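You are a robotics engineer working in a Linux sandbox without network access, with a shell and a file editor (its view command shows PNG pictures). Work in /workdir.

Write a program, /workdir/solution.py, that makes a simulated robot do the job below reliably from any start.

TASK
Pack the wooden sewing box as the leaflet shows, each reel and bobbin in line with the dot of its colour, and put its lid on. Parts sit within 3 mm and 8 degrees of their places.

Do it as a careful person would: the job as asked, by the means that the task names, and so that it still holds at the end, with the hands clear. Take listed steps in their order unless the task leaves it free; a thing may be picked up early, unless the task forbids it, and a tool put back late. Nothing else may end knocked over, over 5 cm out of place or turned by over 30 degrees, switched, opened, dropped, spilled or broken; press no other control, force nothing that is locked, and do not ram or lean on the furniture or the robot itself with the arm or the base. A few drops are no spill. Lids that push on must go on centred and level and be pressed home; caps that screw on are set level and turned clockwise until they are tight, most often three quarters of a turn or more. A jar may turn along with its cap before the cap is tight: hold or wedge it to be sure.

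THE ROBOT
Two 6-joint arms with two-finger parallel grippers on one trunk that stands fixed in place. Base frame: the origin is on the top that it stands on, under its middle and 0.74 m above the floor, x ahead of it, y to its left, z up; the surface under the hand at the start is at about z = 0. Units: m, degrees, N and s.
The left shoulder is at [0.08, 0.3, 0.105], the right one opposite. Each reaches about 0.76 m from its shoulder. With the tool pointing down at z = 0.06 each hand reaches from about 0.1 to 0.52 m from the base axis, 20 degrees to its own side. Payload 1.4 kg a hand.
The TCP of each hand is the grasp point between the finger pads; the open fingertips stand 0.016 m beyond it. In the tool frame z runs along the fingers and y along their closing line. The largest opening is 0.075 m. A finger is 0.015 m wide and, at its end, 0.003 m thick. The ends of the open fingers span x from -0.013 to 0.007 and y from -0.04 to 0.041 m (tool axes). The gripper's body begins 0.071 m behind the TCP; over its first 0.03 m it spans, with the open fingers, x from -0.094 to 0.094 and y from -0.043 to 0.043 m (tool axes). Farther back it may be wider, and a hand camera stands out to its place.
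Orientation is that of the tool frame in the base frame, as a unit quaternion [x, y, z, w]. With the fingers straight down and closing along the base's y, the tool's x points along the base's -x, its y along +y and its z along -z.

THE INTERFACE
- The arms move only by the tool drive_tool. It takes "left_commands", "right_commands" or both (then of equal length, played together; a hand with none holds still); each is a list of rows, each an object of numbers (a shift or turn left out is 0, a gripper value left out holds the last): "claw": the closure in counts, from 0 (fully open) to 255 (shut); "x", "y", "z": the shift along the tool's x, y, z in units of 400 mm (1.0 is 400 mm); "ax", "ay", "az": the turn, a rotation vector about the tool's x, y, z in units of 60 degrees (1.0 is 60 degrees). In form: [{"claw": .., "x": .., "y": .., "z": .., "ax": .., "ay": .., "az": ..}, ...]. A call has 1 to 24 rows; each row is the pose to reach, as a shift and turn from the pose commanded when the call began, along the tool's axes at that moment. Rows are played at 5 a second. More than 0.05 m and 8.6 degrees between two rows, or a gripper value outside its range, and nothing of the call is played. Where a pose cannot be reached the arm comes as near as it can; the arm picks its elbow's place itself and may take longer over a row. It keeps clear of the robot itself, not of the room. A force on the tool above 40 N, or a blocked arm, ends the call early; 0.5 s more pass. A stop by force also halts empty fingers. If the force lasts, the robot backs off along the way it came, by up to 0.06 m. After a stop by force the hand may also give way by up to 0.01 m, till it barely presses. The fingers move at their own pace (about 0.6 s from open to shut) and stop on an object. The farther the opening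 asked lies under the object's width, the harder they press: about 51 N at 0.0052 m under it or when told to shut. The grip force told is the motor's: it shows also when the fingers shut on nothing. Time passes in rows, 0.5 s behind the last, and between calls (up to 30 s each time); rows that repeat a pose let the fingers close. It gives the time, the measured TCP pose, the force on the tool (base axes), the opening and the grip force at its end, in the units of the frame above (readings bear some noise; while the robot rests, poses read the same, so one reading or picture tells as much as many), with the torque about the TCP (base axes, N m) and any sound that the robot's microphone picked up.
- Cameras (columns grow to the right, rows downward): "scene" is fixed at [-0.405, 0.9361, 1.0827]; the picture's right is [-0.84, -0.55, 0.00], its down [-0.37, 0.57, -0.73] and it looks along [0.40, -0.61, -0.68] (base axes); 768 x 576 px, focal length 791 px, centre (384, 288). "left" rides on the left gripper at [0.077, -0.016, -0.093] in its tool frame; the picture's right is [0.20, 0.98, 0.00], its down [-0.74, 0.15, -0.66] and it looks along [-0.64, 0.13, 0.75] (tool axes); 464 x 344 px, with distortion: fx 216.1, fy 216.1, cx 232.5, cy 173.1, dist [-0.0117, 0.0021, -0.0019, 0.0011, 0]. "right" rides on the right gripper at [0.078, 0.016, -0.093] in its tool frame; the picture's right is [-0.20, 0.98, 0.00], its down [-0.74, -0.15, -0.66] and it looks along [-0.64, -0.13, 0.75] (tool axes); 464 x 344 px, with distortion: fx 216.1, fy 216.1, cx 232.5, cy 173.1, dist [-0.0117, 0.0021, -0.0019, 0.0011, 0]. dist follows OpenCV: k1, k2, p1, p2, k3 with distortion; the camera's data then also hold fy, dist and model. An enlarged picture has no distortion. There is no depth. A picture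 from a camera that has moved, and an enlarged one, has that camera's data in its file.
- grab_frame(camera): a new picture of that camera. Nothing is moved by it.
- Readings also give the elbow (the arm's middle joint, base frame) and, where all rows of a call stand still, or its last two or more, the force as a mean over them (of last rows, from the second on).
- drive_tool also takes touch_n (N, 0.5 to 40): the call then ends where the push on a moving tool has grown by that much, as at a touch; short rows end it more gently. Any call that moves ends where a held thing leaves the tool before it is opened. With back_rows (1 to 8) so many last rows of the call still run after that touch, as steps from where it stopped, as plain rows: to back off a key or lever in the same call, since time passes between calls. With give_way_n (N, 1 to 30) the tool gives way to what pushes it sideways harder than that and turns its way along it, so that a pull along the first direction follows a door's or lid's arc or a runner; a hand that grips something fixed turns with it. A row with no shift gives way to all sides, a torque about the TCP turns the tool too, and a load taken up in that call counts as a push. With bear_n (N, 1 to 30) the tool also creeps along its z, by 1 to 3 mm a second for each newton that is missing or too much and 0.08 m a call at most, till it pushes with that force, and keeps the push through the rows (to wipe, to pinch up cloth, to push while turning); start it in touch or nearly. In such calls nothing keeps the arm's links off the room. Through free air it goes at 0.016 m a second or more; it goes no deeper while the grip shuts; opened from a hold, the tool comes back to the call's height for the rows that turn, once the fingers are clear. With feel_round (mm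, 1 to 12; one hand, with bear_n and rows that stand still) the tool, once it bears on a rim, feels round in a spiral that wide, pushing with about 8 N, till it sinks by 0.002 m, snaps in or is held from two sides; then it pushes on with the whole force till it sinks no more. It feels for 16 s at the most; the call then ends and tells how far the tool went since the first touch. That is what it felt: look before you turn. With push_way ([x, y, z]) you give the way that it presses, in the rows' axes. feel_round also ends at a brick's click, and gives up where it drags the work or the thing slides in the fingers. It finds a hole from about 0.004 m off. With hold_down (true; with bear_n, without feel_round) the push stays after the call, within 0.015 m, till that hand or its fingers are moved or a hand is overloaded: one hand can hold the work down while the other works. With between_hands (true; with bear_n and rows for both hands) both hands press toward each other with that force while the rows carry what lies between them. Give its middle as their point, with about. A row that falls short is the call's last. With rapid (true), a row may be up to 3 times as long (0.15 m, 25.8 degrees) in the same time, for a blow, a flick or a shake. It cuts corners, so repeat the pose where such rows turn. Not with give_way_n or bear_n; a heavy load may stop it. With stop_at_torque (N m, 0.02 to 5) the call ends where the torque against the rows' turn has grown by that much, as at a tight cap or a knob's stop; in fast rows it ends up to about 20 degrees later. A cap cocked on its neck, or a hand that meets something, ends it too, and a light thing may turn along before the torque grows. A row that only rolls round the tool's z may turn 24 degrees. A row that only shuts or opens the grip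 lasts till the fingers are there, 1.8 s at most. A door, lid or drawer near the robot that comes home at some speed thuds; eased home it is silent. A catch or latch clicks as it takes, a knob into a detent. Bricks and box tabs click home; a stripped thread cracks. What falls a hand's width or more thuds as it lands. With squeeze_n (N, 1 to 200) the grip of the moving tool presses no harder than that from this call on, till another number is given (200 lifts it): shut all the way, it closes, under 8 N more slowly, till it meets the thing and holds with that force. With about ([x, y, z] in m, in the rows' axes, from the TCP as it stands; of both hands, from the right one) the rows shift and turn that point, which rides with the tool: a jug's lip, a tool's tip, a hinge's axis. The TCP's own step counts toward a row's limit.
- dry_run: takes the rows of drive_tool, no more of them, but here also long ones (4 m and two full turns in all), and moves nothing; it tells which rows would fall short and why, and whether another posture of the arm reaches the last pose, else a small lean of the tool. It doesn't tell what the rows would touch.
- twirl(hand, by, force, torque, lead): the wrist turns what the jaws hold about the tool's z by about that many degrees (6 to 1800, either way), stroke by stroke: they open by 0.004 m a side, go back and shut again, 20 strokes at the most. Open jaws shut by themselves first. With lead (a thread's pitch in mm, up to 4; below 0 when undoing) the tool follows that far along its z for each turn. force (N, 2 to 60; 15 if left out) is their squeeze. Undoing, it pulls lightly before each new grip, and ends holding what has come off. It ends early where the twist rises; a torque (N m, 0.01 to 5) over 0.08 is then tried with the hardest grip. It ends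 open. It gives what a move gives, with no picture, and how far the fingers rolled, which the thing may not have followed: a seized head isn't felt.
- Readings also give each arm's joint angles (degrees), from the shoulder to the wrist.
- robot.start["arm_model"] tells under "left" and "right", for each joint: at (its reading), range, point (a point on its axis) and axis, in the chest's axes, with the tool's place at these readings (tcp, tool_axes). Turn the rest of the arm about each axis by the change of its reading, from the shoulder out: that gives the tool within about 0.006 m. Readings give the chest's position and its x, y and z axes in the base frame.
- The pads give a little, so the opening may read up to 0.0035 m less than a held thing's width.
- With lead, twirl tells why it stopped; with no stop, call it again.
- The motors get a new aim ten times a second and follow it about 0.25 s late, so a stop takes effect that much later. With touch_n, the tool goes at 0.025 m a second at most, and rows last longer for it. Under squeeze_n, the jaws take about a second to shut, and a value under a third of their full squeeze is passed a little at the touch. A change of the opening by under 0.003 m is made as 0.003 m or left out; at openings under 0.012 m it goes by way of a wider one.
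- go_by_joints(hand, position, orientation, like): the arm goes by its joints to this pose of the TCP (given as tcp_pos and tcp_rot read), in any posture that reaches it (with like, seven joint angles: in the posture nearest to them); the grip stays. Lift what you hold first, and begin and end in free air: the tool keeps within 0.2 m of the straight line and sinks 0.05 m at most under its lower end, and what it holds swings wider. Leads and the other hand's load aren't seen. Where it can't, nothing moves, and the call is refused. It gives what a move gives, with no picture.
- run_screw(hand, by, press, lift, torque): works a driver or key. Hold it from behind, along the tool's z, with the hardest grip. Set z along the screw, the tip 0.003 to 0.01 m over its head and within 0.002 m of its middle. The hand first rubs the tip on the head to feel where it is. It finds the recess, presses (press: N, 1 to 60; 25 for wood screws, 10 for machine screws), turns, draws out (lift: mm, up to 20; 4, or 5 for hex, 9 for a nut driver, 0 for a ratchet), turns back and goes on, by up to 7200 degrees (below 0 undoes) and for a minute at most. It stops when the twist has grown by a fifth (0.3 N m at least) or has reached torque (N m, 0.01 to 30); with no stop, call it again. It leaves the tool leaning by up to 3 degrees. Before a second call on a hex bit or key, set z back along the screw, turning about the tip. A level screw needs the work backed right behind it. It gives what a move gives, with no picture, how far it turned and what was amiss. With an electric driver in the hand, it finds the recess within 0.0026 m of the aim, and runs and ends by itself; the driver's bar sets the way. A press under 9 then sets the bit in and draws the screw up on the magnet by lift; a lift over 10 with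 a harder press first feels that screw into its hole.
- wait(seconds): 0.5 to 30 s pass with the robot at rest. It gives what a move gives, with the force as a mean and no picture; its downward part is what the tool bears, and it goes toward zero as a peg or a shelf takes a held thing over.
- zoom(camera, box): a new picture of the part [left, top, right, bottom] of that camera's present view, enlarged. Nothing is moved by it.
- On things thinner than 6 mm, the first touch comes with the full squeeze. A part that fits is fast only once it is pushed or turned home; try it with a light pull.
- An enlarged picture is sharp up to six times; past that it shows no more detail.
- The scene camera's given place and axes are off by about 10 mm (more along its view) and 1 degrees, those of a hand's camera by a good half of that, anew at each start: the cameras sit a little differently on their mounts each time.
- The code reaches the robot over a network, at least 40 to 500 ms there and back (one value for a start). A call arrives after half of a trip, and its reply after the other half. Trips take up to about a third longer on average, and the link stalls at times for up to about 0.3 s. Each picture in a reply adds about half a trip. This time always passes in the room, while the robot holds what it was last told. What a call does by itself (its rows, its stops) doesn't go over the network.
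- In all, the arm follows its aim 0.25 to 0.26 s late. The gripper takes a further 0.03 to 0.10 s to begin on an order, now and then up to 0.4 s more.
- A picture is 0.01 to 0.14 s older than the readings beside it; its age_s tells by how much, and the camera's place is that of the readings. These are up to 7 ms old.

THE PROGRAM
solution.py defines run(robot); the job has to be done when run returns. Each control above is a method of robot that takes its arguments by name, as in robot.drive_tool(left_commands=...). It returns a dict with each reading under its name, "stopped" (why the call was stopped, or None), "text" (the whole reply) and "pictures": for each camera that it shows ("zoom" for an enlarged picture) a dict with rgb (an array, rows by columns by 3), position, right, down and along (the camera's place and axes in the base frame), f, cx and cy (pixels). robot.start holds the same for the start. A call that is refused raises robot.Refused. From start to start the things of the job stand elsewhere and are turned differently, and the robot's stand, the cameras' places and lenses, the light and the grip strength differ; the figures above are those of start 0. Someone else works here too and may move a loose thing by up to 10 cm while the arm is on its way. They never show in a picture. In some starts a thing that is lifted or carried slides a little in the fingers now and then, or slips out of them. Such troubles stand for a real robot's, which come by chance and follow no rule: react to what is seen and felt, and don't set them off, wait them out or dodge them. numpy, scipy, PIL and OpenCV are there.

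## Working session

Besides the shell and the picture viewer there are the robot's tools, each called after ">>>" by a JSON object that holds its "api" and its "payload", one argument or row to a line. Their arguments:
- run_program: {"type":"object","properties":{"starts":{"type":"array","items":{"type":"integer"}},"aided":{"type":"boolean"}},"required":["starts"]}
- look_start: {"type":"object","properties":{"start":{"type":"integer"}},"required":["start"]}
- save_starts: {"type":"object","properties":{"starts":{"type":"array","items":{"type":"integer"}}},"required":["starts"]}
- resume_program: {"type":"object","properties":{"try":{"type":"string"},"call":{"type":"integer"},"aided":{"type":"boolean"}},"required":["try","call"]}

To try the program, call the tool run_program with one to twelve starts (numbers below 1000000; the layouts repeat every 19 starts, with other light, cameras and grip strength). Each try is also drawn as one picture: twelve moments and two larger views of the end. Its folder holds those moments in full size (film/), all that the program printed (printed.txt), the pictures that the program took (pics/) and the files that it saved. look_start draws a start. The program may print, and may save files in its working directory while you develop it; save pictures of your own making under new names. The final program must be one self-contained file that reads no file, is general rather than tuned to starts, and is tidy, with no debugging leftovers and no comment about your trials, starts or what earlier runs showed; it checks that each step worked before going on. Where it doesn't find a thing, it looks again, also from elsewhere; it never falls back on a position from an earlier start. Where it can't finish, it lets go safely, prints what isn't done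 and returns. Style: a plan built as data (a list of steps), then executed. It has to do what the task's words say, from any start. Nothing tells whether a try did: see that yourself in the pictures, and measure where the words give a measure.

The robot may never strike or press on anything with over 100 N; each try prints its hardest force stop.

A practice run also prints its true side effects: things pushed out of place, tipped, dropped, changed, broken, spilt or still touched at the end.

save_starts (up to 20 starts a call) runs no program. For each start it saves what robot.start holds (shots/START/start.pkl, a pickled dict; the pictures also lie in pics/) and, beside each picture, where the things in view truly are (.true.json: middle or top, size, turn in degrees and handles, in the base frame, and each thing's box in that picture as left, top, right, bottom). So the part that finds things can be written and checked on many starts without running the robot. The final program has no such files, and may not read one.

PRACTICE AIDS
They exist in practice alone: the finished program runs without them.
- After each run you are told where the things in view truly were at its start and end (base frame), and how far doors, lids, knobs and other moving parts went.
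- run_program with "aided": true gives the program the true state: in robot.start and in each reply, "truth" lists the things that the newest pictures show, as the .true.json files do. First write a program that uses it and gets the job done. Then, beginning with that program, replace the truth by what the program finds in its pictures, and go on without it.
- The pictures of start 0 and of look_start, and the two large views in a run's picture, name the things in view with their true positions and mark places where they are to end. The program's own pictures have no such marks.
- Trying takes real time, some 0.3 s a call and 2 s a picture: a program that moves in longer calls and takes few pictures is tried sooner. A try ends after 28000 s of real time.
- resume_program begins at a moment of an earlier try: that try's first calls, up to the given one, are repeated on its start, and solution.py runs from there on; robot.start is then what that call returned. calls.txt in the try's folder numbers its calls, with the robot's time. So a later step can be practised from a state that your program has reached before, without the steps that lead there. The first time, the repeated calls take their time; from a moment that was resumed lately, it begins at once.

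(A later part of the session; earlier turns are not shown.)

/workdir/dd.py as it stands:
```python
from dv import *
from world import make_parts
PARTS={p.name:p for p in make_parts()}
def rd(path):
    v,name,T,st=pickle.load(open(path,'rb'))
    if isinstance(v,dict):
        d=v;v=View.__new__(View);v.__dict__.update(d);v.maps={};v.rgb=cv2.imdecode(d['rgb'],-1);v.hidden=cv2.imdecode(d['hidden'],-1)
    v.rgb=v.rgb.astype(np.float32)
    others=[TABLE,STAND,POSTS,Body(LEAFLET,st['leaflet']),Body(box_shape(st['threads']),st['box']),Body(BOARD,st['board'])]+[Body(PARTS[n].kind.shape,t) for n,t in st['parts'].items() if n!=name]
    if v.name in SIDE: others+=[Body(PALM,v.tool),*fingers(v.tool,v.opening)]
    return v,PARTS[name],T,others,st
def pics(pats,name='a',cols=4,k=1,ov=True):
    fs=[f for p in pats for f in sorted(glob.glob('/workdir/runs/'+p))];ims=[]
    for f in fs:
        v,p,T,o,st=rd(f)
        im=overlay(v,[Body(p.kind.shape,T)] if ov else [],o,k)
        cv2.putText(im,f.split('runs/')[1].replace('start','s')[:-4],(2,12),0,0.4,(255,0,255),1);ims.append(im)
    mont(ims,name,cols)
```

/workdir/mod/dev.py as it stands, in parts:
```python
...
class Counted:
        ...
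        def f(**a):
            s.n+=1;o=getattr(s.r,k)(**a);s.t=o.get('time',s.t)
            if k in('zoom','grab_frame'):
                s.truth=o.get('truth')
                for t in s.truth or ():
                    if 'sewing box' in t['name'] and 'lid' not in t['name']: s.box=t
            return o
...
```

View /workdir/v/a.png

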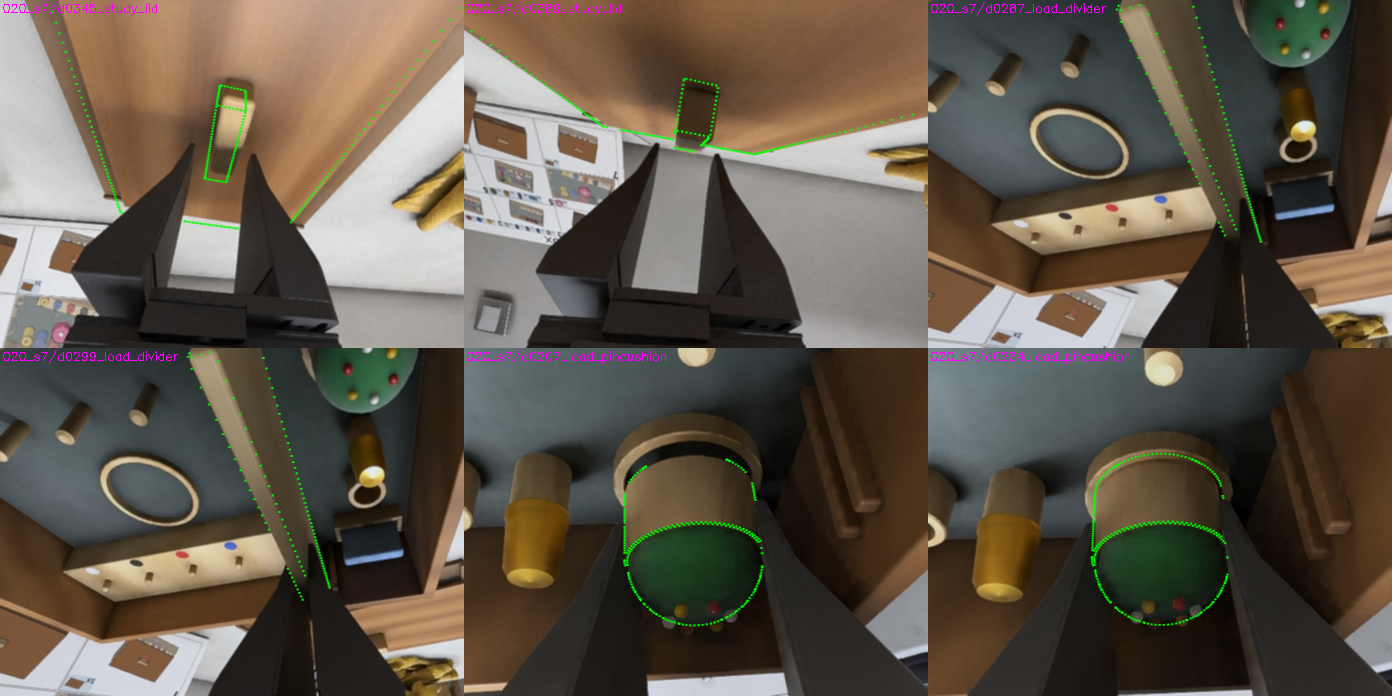

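```bash
cd /workdir; f(){ grep -v -E "hover|LAG|landmark|review|  take|  down|  put |pressed" $1 | sed -E 's/ +/ /g; s/seen [0-9.]+ load.*//; s/\[ /[/g' | cut -c1-105; }; f runs/020_start0/dev.txt | head -90
```

```text
dots ('white', 'black', 'red', 'blue', 'yellow') [0 1 2 3 4]
unseen blue bobbin
 hunt blue bobbin [45.4 -154. 6.2] 0.79 8
 found blue bobbin [45.4 -154. 6.3] [-0. 0. 1.]
chalk 82 130 232
 0.84/0.85 0.84/0.83 seen 0.93 study [0.1 0.8 -0.8] tilt 0.5 TRUE [-0.2 -0.1 1. ] t0
 grip 7.1 8.0
 0.80/0.76 0.81/0.74 
 box 0.82 TRUE [-0.4 -1.4 1.7] t1 0.48/0.73 0.53/0.71 
 box 0.81 TRUE [-0.2 -0.7 0.9] t1 0.34/0.65 0.35/0.72 
 in 8.4 lag 5.5 [0. -0.1 0.2] 13.9 [-0.2 1.1 4.7]
 box 0.81 TRUE [2.2 0.7 -0.2] t4 0.43/0.75 0.45/0.70 
 BLOCKED [0.5 -0.8 0.2] rest -1.4
 in 8.4 lag 5.2 [-0.6 0. 0.2] 13.6 [-0.3 1.7 6.3]
 box 0.78 TRUE [2.4 -0.1 0.4] t6 0.40/0.63 0.40/0.62 
 BLOCKED [0. -0.8 -0. ] rest -2.1
 in 8.4 lag 5.7 [-0.3 0.2 -0.2] 14.1 [-0.6 0.9 5.1]
 box 0.81 TRUE [3.4 0.3 -0.4] t8 0.36/0.59 0.35/0.57 
 BLOCKED [0. -0.7 -0.1] rest -3.3
 in 8.4 lag 5.9 [-0.2 0.2 -0. ] 14.4 [0. -0.1 3.7]
 box 0.82 TRUE [4.4 0.4 0.4] t11 0.34/0.60 0.32/0.62 
 BLOCKED [3.1 -1.8 0.1] rest -4.2
 in 8.4 lag 2.9 [-1.4 2.2 -0.1] 11.4 [1.2 0. 0.3]
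 box 0.81 TRUE [6.4 2.8 -3.1] t14 0.34/0.45 0.24/0.52 
 BLOCKED [2. 2.3 -0.2] rest 2.8
 in 8.4 lag 2.1 [-2.1 2.3 0. ] 10.6 [1. -0.6 0.8]
 in -2.0 lag 7.8 [-2.9 3. -0. ] 6.0 [0.3 0.9 6.3]
 after 7.1
 box 0.85 TRUE [7.6 5.1 -5.4] t14 0.35/0.38 0.39/0.42 
 BLOCKED [-1.7 4. -0.1] rest 7.5
 in 8.4 lag 1.1 [-1.5 2.2 -0.1] 9.6 [-0.2 -0.6 -0.5]
 in -2.0 lag 7.9 [-3.1 3.1 0. ] 6.1 [0.1 1.4 5.2]
 after 7.4
 box 0.86 TRUE [7.7 5.2 -5.8] t14 0.41/0.47 0.48/0.53 
 BLOCKED [-1.5 3.7 -0.1] rest 7.0
 in 8.4 lag 1.9 [-1.5 2. -0. ] 10.4 [1.9 -0.6 0.3]
 in -2.0 lag 8.3 [-2.5 2.9 0.1] 6.4 [0.7 1.7 6.1]
 after 7.3
 box 0.86 TRUE [7.8 5.2 -5.7] t14 0.36/0.47 0.35/0.51 
 BLOCKED [-1.4 3.3 0. ] rest 6.9
 in 8.4 lag 2.3 [-1. 2. 0.] 10.7 [1.5 0. 1.7]
 in -2.0 lag 7.9 [-1.9 3. 0.1] 6.0 [0.3 0.1 5.1]
 after 7.3
 box 0.88 TRUE [6.9 4.8 -5.9] t14 0.40/0.45 0.44/0.46 
 BLOCKED [0.2 3.7 -0.1] rest 6.9
 in 8.4 lag 3.1 [-1. 1.6 -0. ] 11.6 [1. -0.1 0.8]
 box 0.90 TRUE [7. 4.9 -5.8] t13 0.37/0.41 0.44/0.54 
 BLOCKED [1.7 2. -0.1] rest 2.0
 in 8.4 lag 1.6 [-1.7 2.4 0.3] 10.1 [1.3 0.6 0.7]
 in -2.0 lag 9.0 [-2.7 2.9 0.1] 7.2 [0. 1.1 3.8]
 after 7.9
 box 0.86 TRUE [8.3 6. -6.9] t14 0.34/0.39 0.47/0.47 
 BLOCKED [-1.7 3.4 -0.2] rest 5.9
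 in 8.4 lag 1.2 [-1.5 1.9 0. ] 9.6 [1.2 0.5 -0.6]
 in -2.0 lag 9.1 [-2.4 2.5 -0. ] 7.2 [0.4 1.5 7.8]
 after 7.8
 box 0.89 TRUE [8.4 6.5 -6.9] t14 0.36/0.33 0.40/0.45 
 BLOCKED [-1.1 3.6 -0.3] rest 5.7
 in 8.4 lag 1.3 [-0.6 2.3 -0.2] 9.7 [1. -2.3 0.6]
 in -2.0 lag 9.3 [-1.5 2.6 -0.1] 7.3 [0.9 0.6 8. ]
 after 8.0
 box 0.86 TRUE [8.4 6.5 -6.9] t14 0.41/0.40 0.46/0.48 
 BLOCKED [-0.3 3.3 -0.2] rest 5.9
 in 8.4 lag 2.6 [-1.2 2.1 0. ] 11.0 [0.2 1.3 0.8]
 box 0.90 TRUE [8.2 6.6 -7.2] t13 0.35/0.36 0.36/0.40 
 BLOCKED [1.8 1.7 -0. ] rest 2.7
TROUBLE the chalk does not go in 210
chalk 220 316 661
 0.34/0.19 0.28/0.25 
 stop 13.582028437438693
chalk 231 333 697
 0.48/0.12 0.42/0.23 seen 1.00 study [-0.9 -0.2 -0.2] tilt 0.2 TRUE [-3.8 14.7 -15.7] t90
TROUBLE the chalk is not seen where it was 236
pincushion 245 354 733
 0.91/0.62 0.91/0.61 seen 1.00 study [-0.1 -0.5 1.1] tilt 1.1 TRUE [-0.5 0.5 -1.4] t0
 grip 38.8 40.0
 0.86/0.54 0.89/0.57 
 0.90/0.55 0.90/0.58 
 stop 6.415291853022128
pincushion 270 398 810
 0.85/0.47 0.86/0.52 seen 1.00 study [2.1 -1.1 2. ] tilt 2.3 TRUE [3.9 0.3 -2.8] t0
 grip 39.1 40.0
 0.82/0.54 0.84/0.52 
 box 0.86 TRUE [0.1 -0.4 -1.7] t1 0.83/0.50 0.88/0.52 
 box 0.83 TRUE [0.2 -0.2 -1. ] t1 0.88/0.47 0.88/0.46 
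 in 2.6 lag 0.2 [-0.1 0.6 -0. ] 2.9 [1.1 -0.5 0.6]
 in -2.0 lag 1.9 [0.1 0.3 -0. ] -0.0 [1.1 -0.3 0.9]
 0.87/0.41 0.85/0.53 seen 0.94 seat pincushion [-0.7 0.8 1.5] tilt 3.4 TRUE [-0.4 -0.2 -1.3] t0
thimble 298 438 886
 0.88/0.86 0.87/0.81 seen 0.13 study [0.5 0.2 -0.1] tilt 0.6 TRUE [0.2 0. 0.5] t0
```

```bash
cd /workdir; export OMP_NUM_THREADS=1; cat > t.py <<'E'
from dd import *
fc=sorted(glob.glob('runs/020_start0/d*load_chalk*'))
pics([f[5:] for f in (fc[0],fc[2],fc[3],fc[4],fc[6],fc[9])],'a',3)
E
python t.py;  f(){ grep -v -E "hover|LAG|landmark|review|  take|  down|  put |pressed" $1 | sed -E 's/ +/ /g; s/seen [0-9.]+ load.*//; s/\[ /[/g' | cut -c1-105; }; f runs/020_start3/dev.txt | sed -n '2,75p'
```

```text
chalk 51 54 111
 0.92/0.81 0.91/0.82 seen 0.88 study [1. 0.2 -0.7] tilt 1.6 TRUE [0.9 0.7 0.9] t0
 grip 7.2 8.0
 0.95/0.80 0.92/0.84 
 box 0.83 TRUE [0.4 1.8 -2.1] t2 0.80/0.82 0.77/0.81 
 box 0.85 TRUE [0.9 1.3 0.8] t2 0.79/0.81 0.79/0.84 
 in 8.4 lag 3.6 [0.2 0.5 -0.1] 12.0 [-0.1 0. 5. ]
 box 0.84 TRUE [0.9 1.3 2.3] t2 0.78/0.81 0.78/0.79 
 BLOCKED [-1. 0.9 -0.3] rest 0.3
 in 8.4 lag 3.4 [0.4 0.2 -0.1] 11.9 [-0.7 0.9 4.2]
 box 0.85 TRUE [0.3 1.5 1.5] t1 0.75/0.77 0.75/0.77 
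 BLOCKED [-1.6 0.6 -0. ] rest 1.3
 in 8.4 lag 0.5 [0.6 -0.5 -0. ] 9.0 [-0.5 -1.1 0.2]
 in -2.0 lag 1.3 [0.5 0. 0. ] -0.5 [-0.1 -1.3 2.3]
 0.62/0.77 0.64/0.77 seen 0.91 seat chalk [0.3 0.1 -0.9] tilt 1.2 TRUE [0.9 0.7 -0.5] t0
pincushion 96 133 249
 0.87/0.55 0.87/0.56 seen 1.00 study [0.8 0.5 0.9] tilt 0.5 TRUE [0. 0.4 -1.4] t0
 grip 39.2 40.0
 0.89/0.57 0.88/0.58 
 box 0.86 TRUE [0.2 -1.1 -1.8] t1 0.88/0.58 0.86/0.59 
 box 0.78 TRUE [0.6 -0.1 -0.9] t1 0.90/0.50 0.90/0.50 
 in 2.6 lag -0.1 [-0.8 -0.1 -0. ] 2.4 [0. 1.1 -0.6]
 in -2.0 lag 1.9 [-0.4 0.6 -0. ] -0.1 [-0.2 0.1 0.3]
 0.88/0.55 0.84/0.54 seen 0.96 seat pincushion [0.3 0.6 1.4] tilt 2.5 TRUE [0.6 1.3 -1.3] t0
thimble 127 177 336
 blocker red reel
 0.90/0.77 0.90/0.76 seen 1.00 study [-1.8 -0.2 1.1] tilt 0.3 TRUE [-1. 0.6 -1. ] t0
 grip 28.8 30.0
 0.89/0.71 0.89/0.74 
 0.91/0.71 0.91/0.71 
 stop 4.968897181774366
thimble 146 210 402
 0.91/0.70 0.91/0.67 seen 0.77 study [0.7 1.8 0.4] tilt 0.8 TRUE [-1. 0.8 -0.3] t0
 0.00/0.00 0.00/0.00 seen 0.00 study [0. 0. 0.] tilt 0.0 TRUE [-1.1 0.8 -0. ] t0
TROUBLE the thimble is not seen where it was 156
thimble 162 232 438
 hunt thimble [418.1 66. 10.6] 0.76 0
 found thimble [418.2 66.1 10.7] [0. -0. 1.]
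 0.87/0.92 0.84/0.87 seen 0.19 study [-0.2 -0.2 0.2] tilt 0.2 TRUE [-0.2 0.8 0. ] t0
 grip 16.4 18.0
 0.92/0.43 0.94/0.43 
 box 0.84 TRUE [-0.1 0.3 -0. ] t0 0.87/0.45 0.87/0.45 
 box 0.84 TRUE [0.2 0.4 -0.3] t0 0.89/0.46 0.87/0.48 
 in 7.0 lag -1.9 [-1.2 -0. -0.1] 5.1 [1.7 -1. 0.7]
 in -2.0 lag 1.4 [-0.4 -0. 0.1] -0.6 [0.1 0.8 3.2]
 0.87/0.66 0.87/0.66 seen 1.00 seat thimble [0.3 0.2 0.3] tilt 0.3 TRUE [0.6 0.9 -0.6] t0
divider 201 286 544
 0.78/0.68 0.75/0.79 seen 0.65 study [1.2 -1.4 1.4] tilt 3.8 
 0.59/0.87 0.57/0.89 seen 1.00 study [-1.9 2.3 -1.5] tilt 0.5 
 grip 4.0 5.0
 0.27/0.79 0.28/0.77 
 box 0.83 0.47/0.82 0.47/0.81 
 box 0.81 0.43/0.75 0.40/0.74 
 in 41.1 lag 4.2 [3.2 -1.5 -0. ] 47.5 [1.3 0.8 2.8]
 box 0.83 0.36/0.80 0.35/0.80 
 BLOCKED [5. -0.6 -0.1] rest -1.4
 in 41.1 lag 3.5 [5.5 -0.4 0.2] 47.4 [1. 0.3 2.6]
 box 0.82 0.33/0.86 0.34/0.85 
 BLOCKED [7. 0.5 0.2] rest -1.3
 in 41.1 lag 2.3 [1.5 0.2 0.1] 44.3 [2.4 -1. 4.1]
 in 32.1 lag 10.3 [2.3 -0.1 0. ] 44.8 [0.2 0.5 12.1]
 box 0.79 0.42/0.77 0.41/0.77 
 BLOCKED [5.6 1.6 1. ] rest 0.3
 in 41.1 lag 1.3 [-1.3 1.2 -0.2] 42.9 [-0.5 0.3 1.7]
 in 32.1 lag 3.3 [-2.4 1.2 -0.3] 35.4 [-2.4 0.7 4.5]
 after 41.9
 box 0.79 0.31/0.68 0.31/0.72 
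 BLOCKED [5.1 3.7 0.7] rest 4.7
TROUBLE the left hand does not come free 267
 REFOUND [-10.4 0.9 0. ]
divider 276 386 795
 box 0.82 0.50/0.78 0.50/0.77 
 box 0.81 0.41/0.81 0.41/0.82 
 in 41.1 lag 4.3 [1.8 -0.5 -0. ] 47.3 [0.1 0.2 2.8]
```

View /workdir/v/a.png

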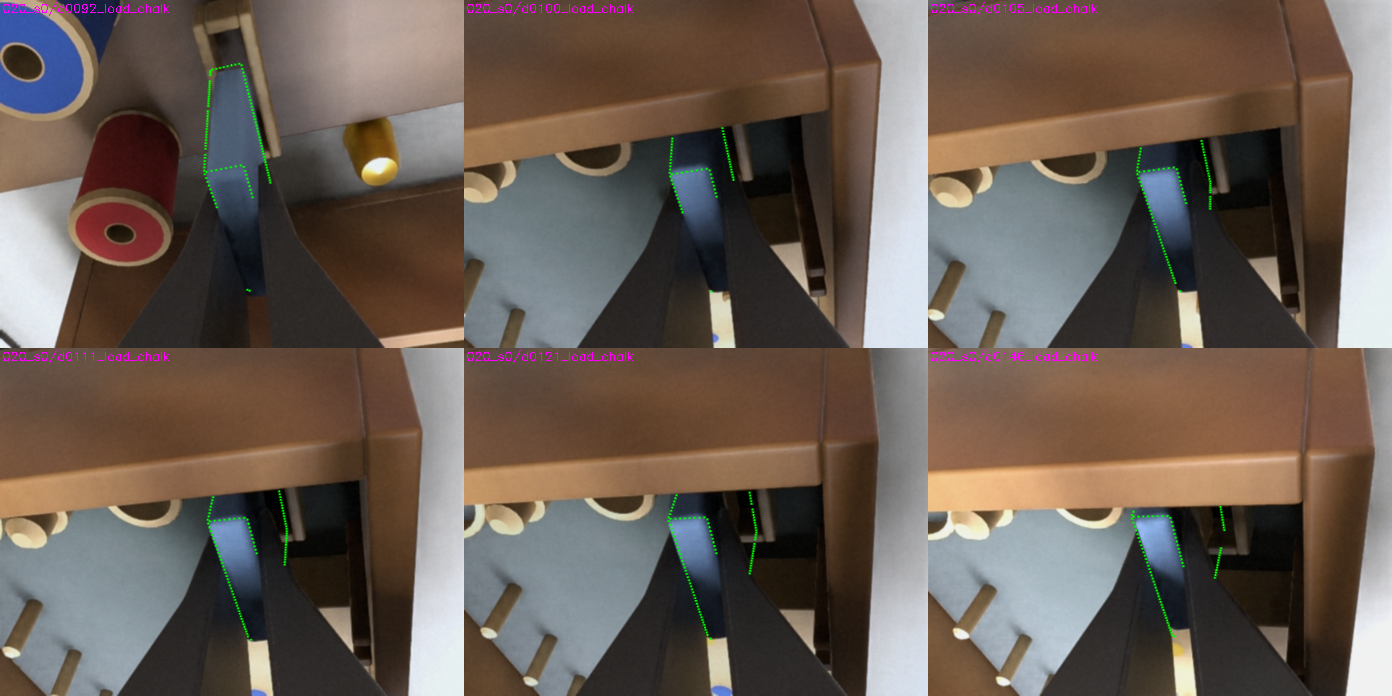

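```bash
cd /workdir; export OMP_NUM_THREADS=1; cat > t.py <<'E'
from dd import *
fc=sorted(glob.glob('runs/020_start3/d*divider*'))
pics([f[5:] for f in (fc[0],fc[1],fc[2],fc[4],fc[6],fc[8])],'a',3)
E
python t.py;  f(){ grep -v -E "hover|LAG|landmark|review|  take|  down|  put |pressed" $1 | sed -E 's/ +/ /g; s/seen [0-9.]+ load.*//; s/\[ /[/g' | cut -c1-105; }; f runs/020_start12/dev.txt | sed -n '2,62p'; grep -h TEXT runs/020_*/dev.txt | cut -c1-150 | sort | uniq -c | sort -rn | head -5
```

```text
TROUBLE the right arm did not get there 36
TROUBLE the right arm did not get there 42
chalk 64 95 157
 0.86/0.85 0.86/0.88 seen 0.89 study [0.3 0.3 -0.5] tilt 0.3 TRUE [1.7 1.1 0.7] t0
 grip 7.2 8.0
 0.99/0.84 0.99/0.85 
 box 0.82 TRUE [-1.6 -2. 1.3] t1 0.15/0.81 0.15/0.79 
 box 0.82 TRUE [-1.2 -1.8 2.2] t1 0.02/0.57 0.03/0.65 
 in 8.4 lag 3.2 [0.2 0.2 0. ] 11.6 [-1.1 -0.3 2.4]
 box 0.82 TRUE [-1.4 -1.8 2.3] t1 0.04/0.00 0.04/0.00 
 BLOCKED [2.2 0.4 -0.1] rest 2.2
 in 8.4 lag -1.3 [0.1 -0. -0. ] 7.2 [-0.7 -0.3 0.1]
 in -2.0 lag 1.0 [0.1 -1.1 0.1] -0.9 [-0.8 -0.7 2.7]
 0.75/0.91 0.74/0.90 seen 0.30 seat chalk [-0.2 0.7 -0.2] tilt 0.4 TRUE [0.5 0.1 -0.5] t0
thimble 101 175 297
 0.95/0.60 0.96/0.61 seen 1.00 study [0.3 -0.2 0.3] tilt 0.2 TRUE [2.6 1.6 -0.5] t0
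 grip 16.2 18.0
 0.97/0.45 0.97/0.45 
 box 0.78 TRUE [0.4 -0.6 -0.9] t1 0.97/0.45 0.97/0.45 
 box 0.82 TRUE [0.5 -0.8 -0.2] t0 0.95/0.44 0.95/0.42 
 in 7.0 lag -2.6 [1. 0.4 0.1] 4.4 [0.5 0. -0.3]
 in -2.0 lag 2.4 [0.4 0.6 -0. ] 0.4 [0.8 0.7 3.9]
 0.96/0.65 0.96/0.66 seen 1.00 seat thimble [-0.9 -0.9 -0. ] tilt 0.2 TRUE [-0.5 -1.1 -0.6] t0
pincushion 129 228 406
 0.88/0.53 0.91/0.58 seen 1.00 study [-0.8 -0.7 1. ] tilt 0.6 TRUE [2.8 -0.8 -1.4] t0
TROUBLE the fingers missed the pincushion 139
pincushion 144 263 455
 0.79/0.59 0.80/0.62 seen 1.00 study [-0.2 -0.2 1.6] tilt 0.7 TRUE [3.4 0.5 -2.3] t0
 grip 38.8 40.0
 0.84/0.64 0.80/0.63 
 0.81/0.51 0.82/0.50 
 stop 6.862774894228731
pincushion 167 312 546
TROUBLE the right arm did not get there 169
pincushion 171 319 558
 0.78/0.51 0.78/0.48 seen 1.00 study [-3.2 1.7 5. ] tilt 0.2 TRUE [3.7 -1.2 -5.7] t0
 grip 38.4 40.0
 0.70/0.59 0.70/0.66 
 box 0.72 TRUE [0.7 -0.2 -3.4] t0 0.79/0.58 0.79/0.55 
 box 0.66 TRUE [1. 0.7 -3.3] t1 0.80/0.59 0.79/0.61 
 in 2.6 lag 0.6 [1.1 1.3 -0.2] 3.2 [2.4 -1.5 0.1]
 in -2.0 lag 4.3 [0.3 0.5 -0. ] 2.3 [1.1 -0.4 1.9]
 after 2.7
 0.80/0.60 0.85/0.74 seen 1.00 seat pincushion [0.1 -0.6 3.7] tilt 4.1 TRUE [0.7 -0. -1.3] t0
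 0.81/0.45 0.83/0.52 seen 0.95 seat pincushion [-0.4 -0.1 2.2] tilt 7.9 TRUE [1.6 -0.9 -1.3] t0
TROUBLE the pincushion is not on its seat 206
pincushion 210 386 680
 0.72/0.70 0.78/0.79 seen 1.00 study [1.5 -1.6 1. ] tilt 4.5 TRUE [1.4 -0.4 -4.7] t0
 0.84/0.66 0.87/0.69 seen 1.00 study [-0.2 -0.1 2. ] tilt 1.8 TRUE [0.9 -0.5 -3.4] t0
 grip 38.4 40.0
 0.75/0.48 0.78/0.43 
 box 0.72 TRUE [1.3 0.4 -2. ] t1 0.75/0.60 0.77/0.46 
 box 0.69 TRUE [0.9 -0.5 -1.5] t1 0.72/0.59 0.72/0.62 
 in 2.6 lag -0.2 [0.2 0.3 0. ] 2.4 [0. -0.3 0.6]
 in -2.0 lag 3.9 [-0.3 0.8 0. ] 1.9 [1.3 0.5 2.7]
 after 2.1
 0.81/0.61 0.86/0.67 seen 1.00 seat pincushion [0.6 -0.3 3.5] tilt 4.0 TRUE [1.4 0.5 -1.3] t0
 0.78/0.47 0.77/0.49 seen 0.97 seat pincushion [0.6 0. 1. ] tilt 0.4 TRUE [1.3 -0.5 -1.3] t0
divider 249 454 798
 0.79/0.72 0.79/0.65 seen 0.65 study [-0.7 -0.9 0.1] tilt 0.5 
 grip 4.0 5.0
```

View /workdir/v/a.png

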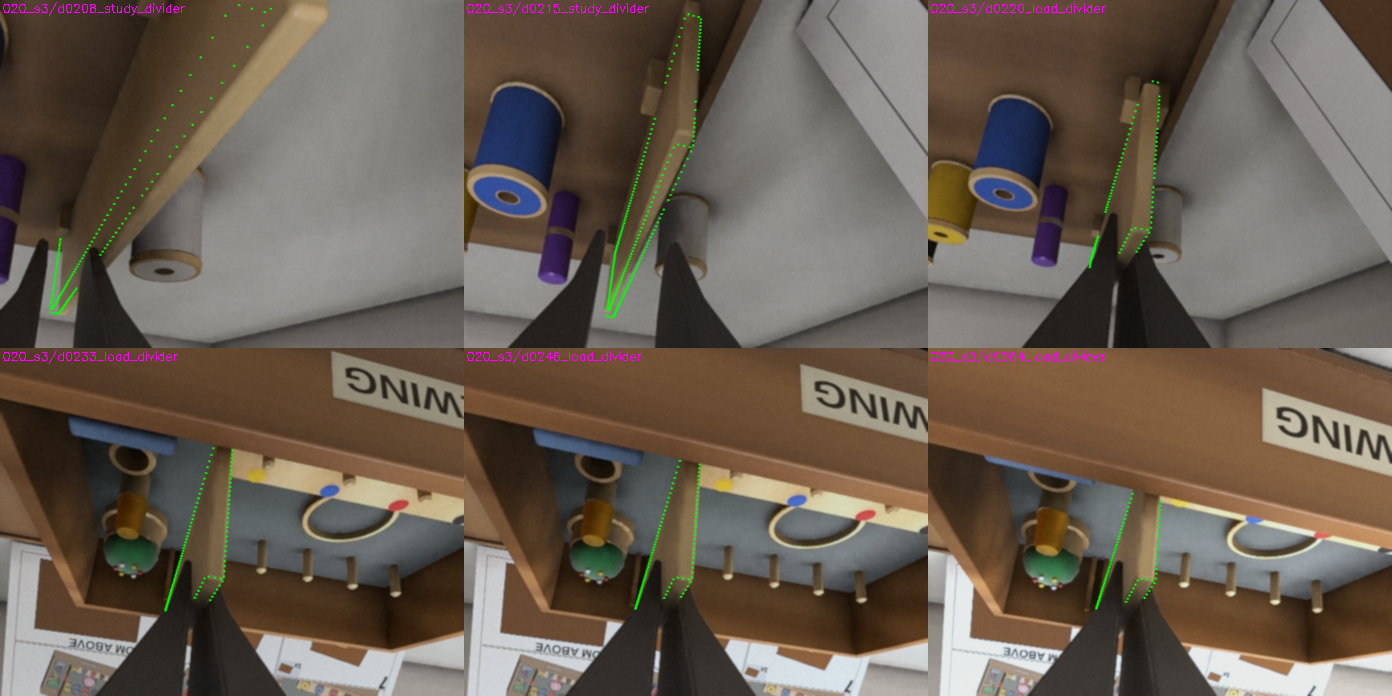

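```bash
cd /workdir; ls; wc -l mod/*.py
```

```text
__pycache__
b2.py
ba.py
ba2.py
bench.py
boardfit.pkl
boxfit.pkl
boxfit2.pkl
boxm.py
build.py
closeup.py
colstats.py
dd.py
dv.py
evalfind.py
evalplan.py
fing.pkl
fingm.py
mod
mod_017
mod_019
old
partdata.pkl
partm.py
pics
probe_feel.py
probe_survey.py
prof
runs
shots
solution.py
src
start0
statm.py
t.py
t2.py
truecam.pkl
v
   148 mod/arm.py
    87 mod/belief.py
    54 mod/dev.py
   133 mod/geometry.py
   136 mod/job.py
   280 mod/planner.py
   240 mod/search.py
   228 mod/shapes.py
   299 mod/skills.py
   310 mod/vision.py
   207 mod/world.py
  2122 total
```

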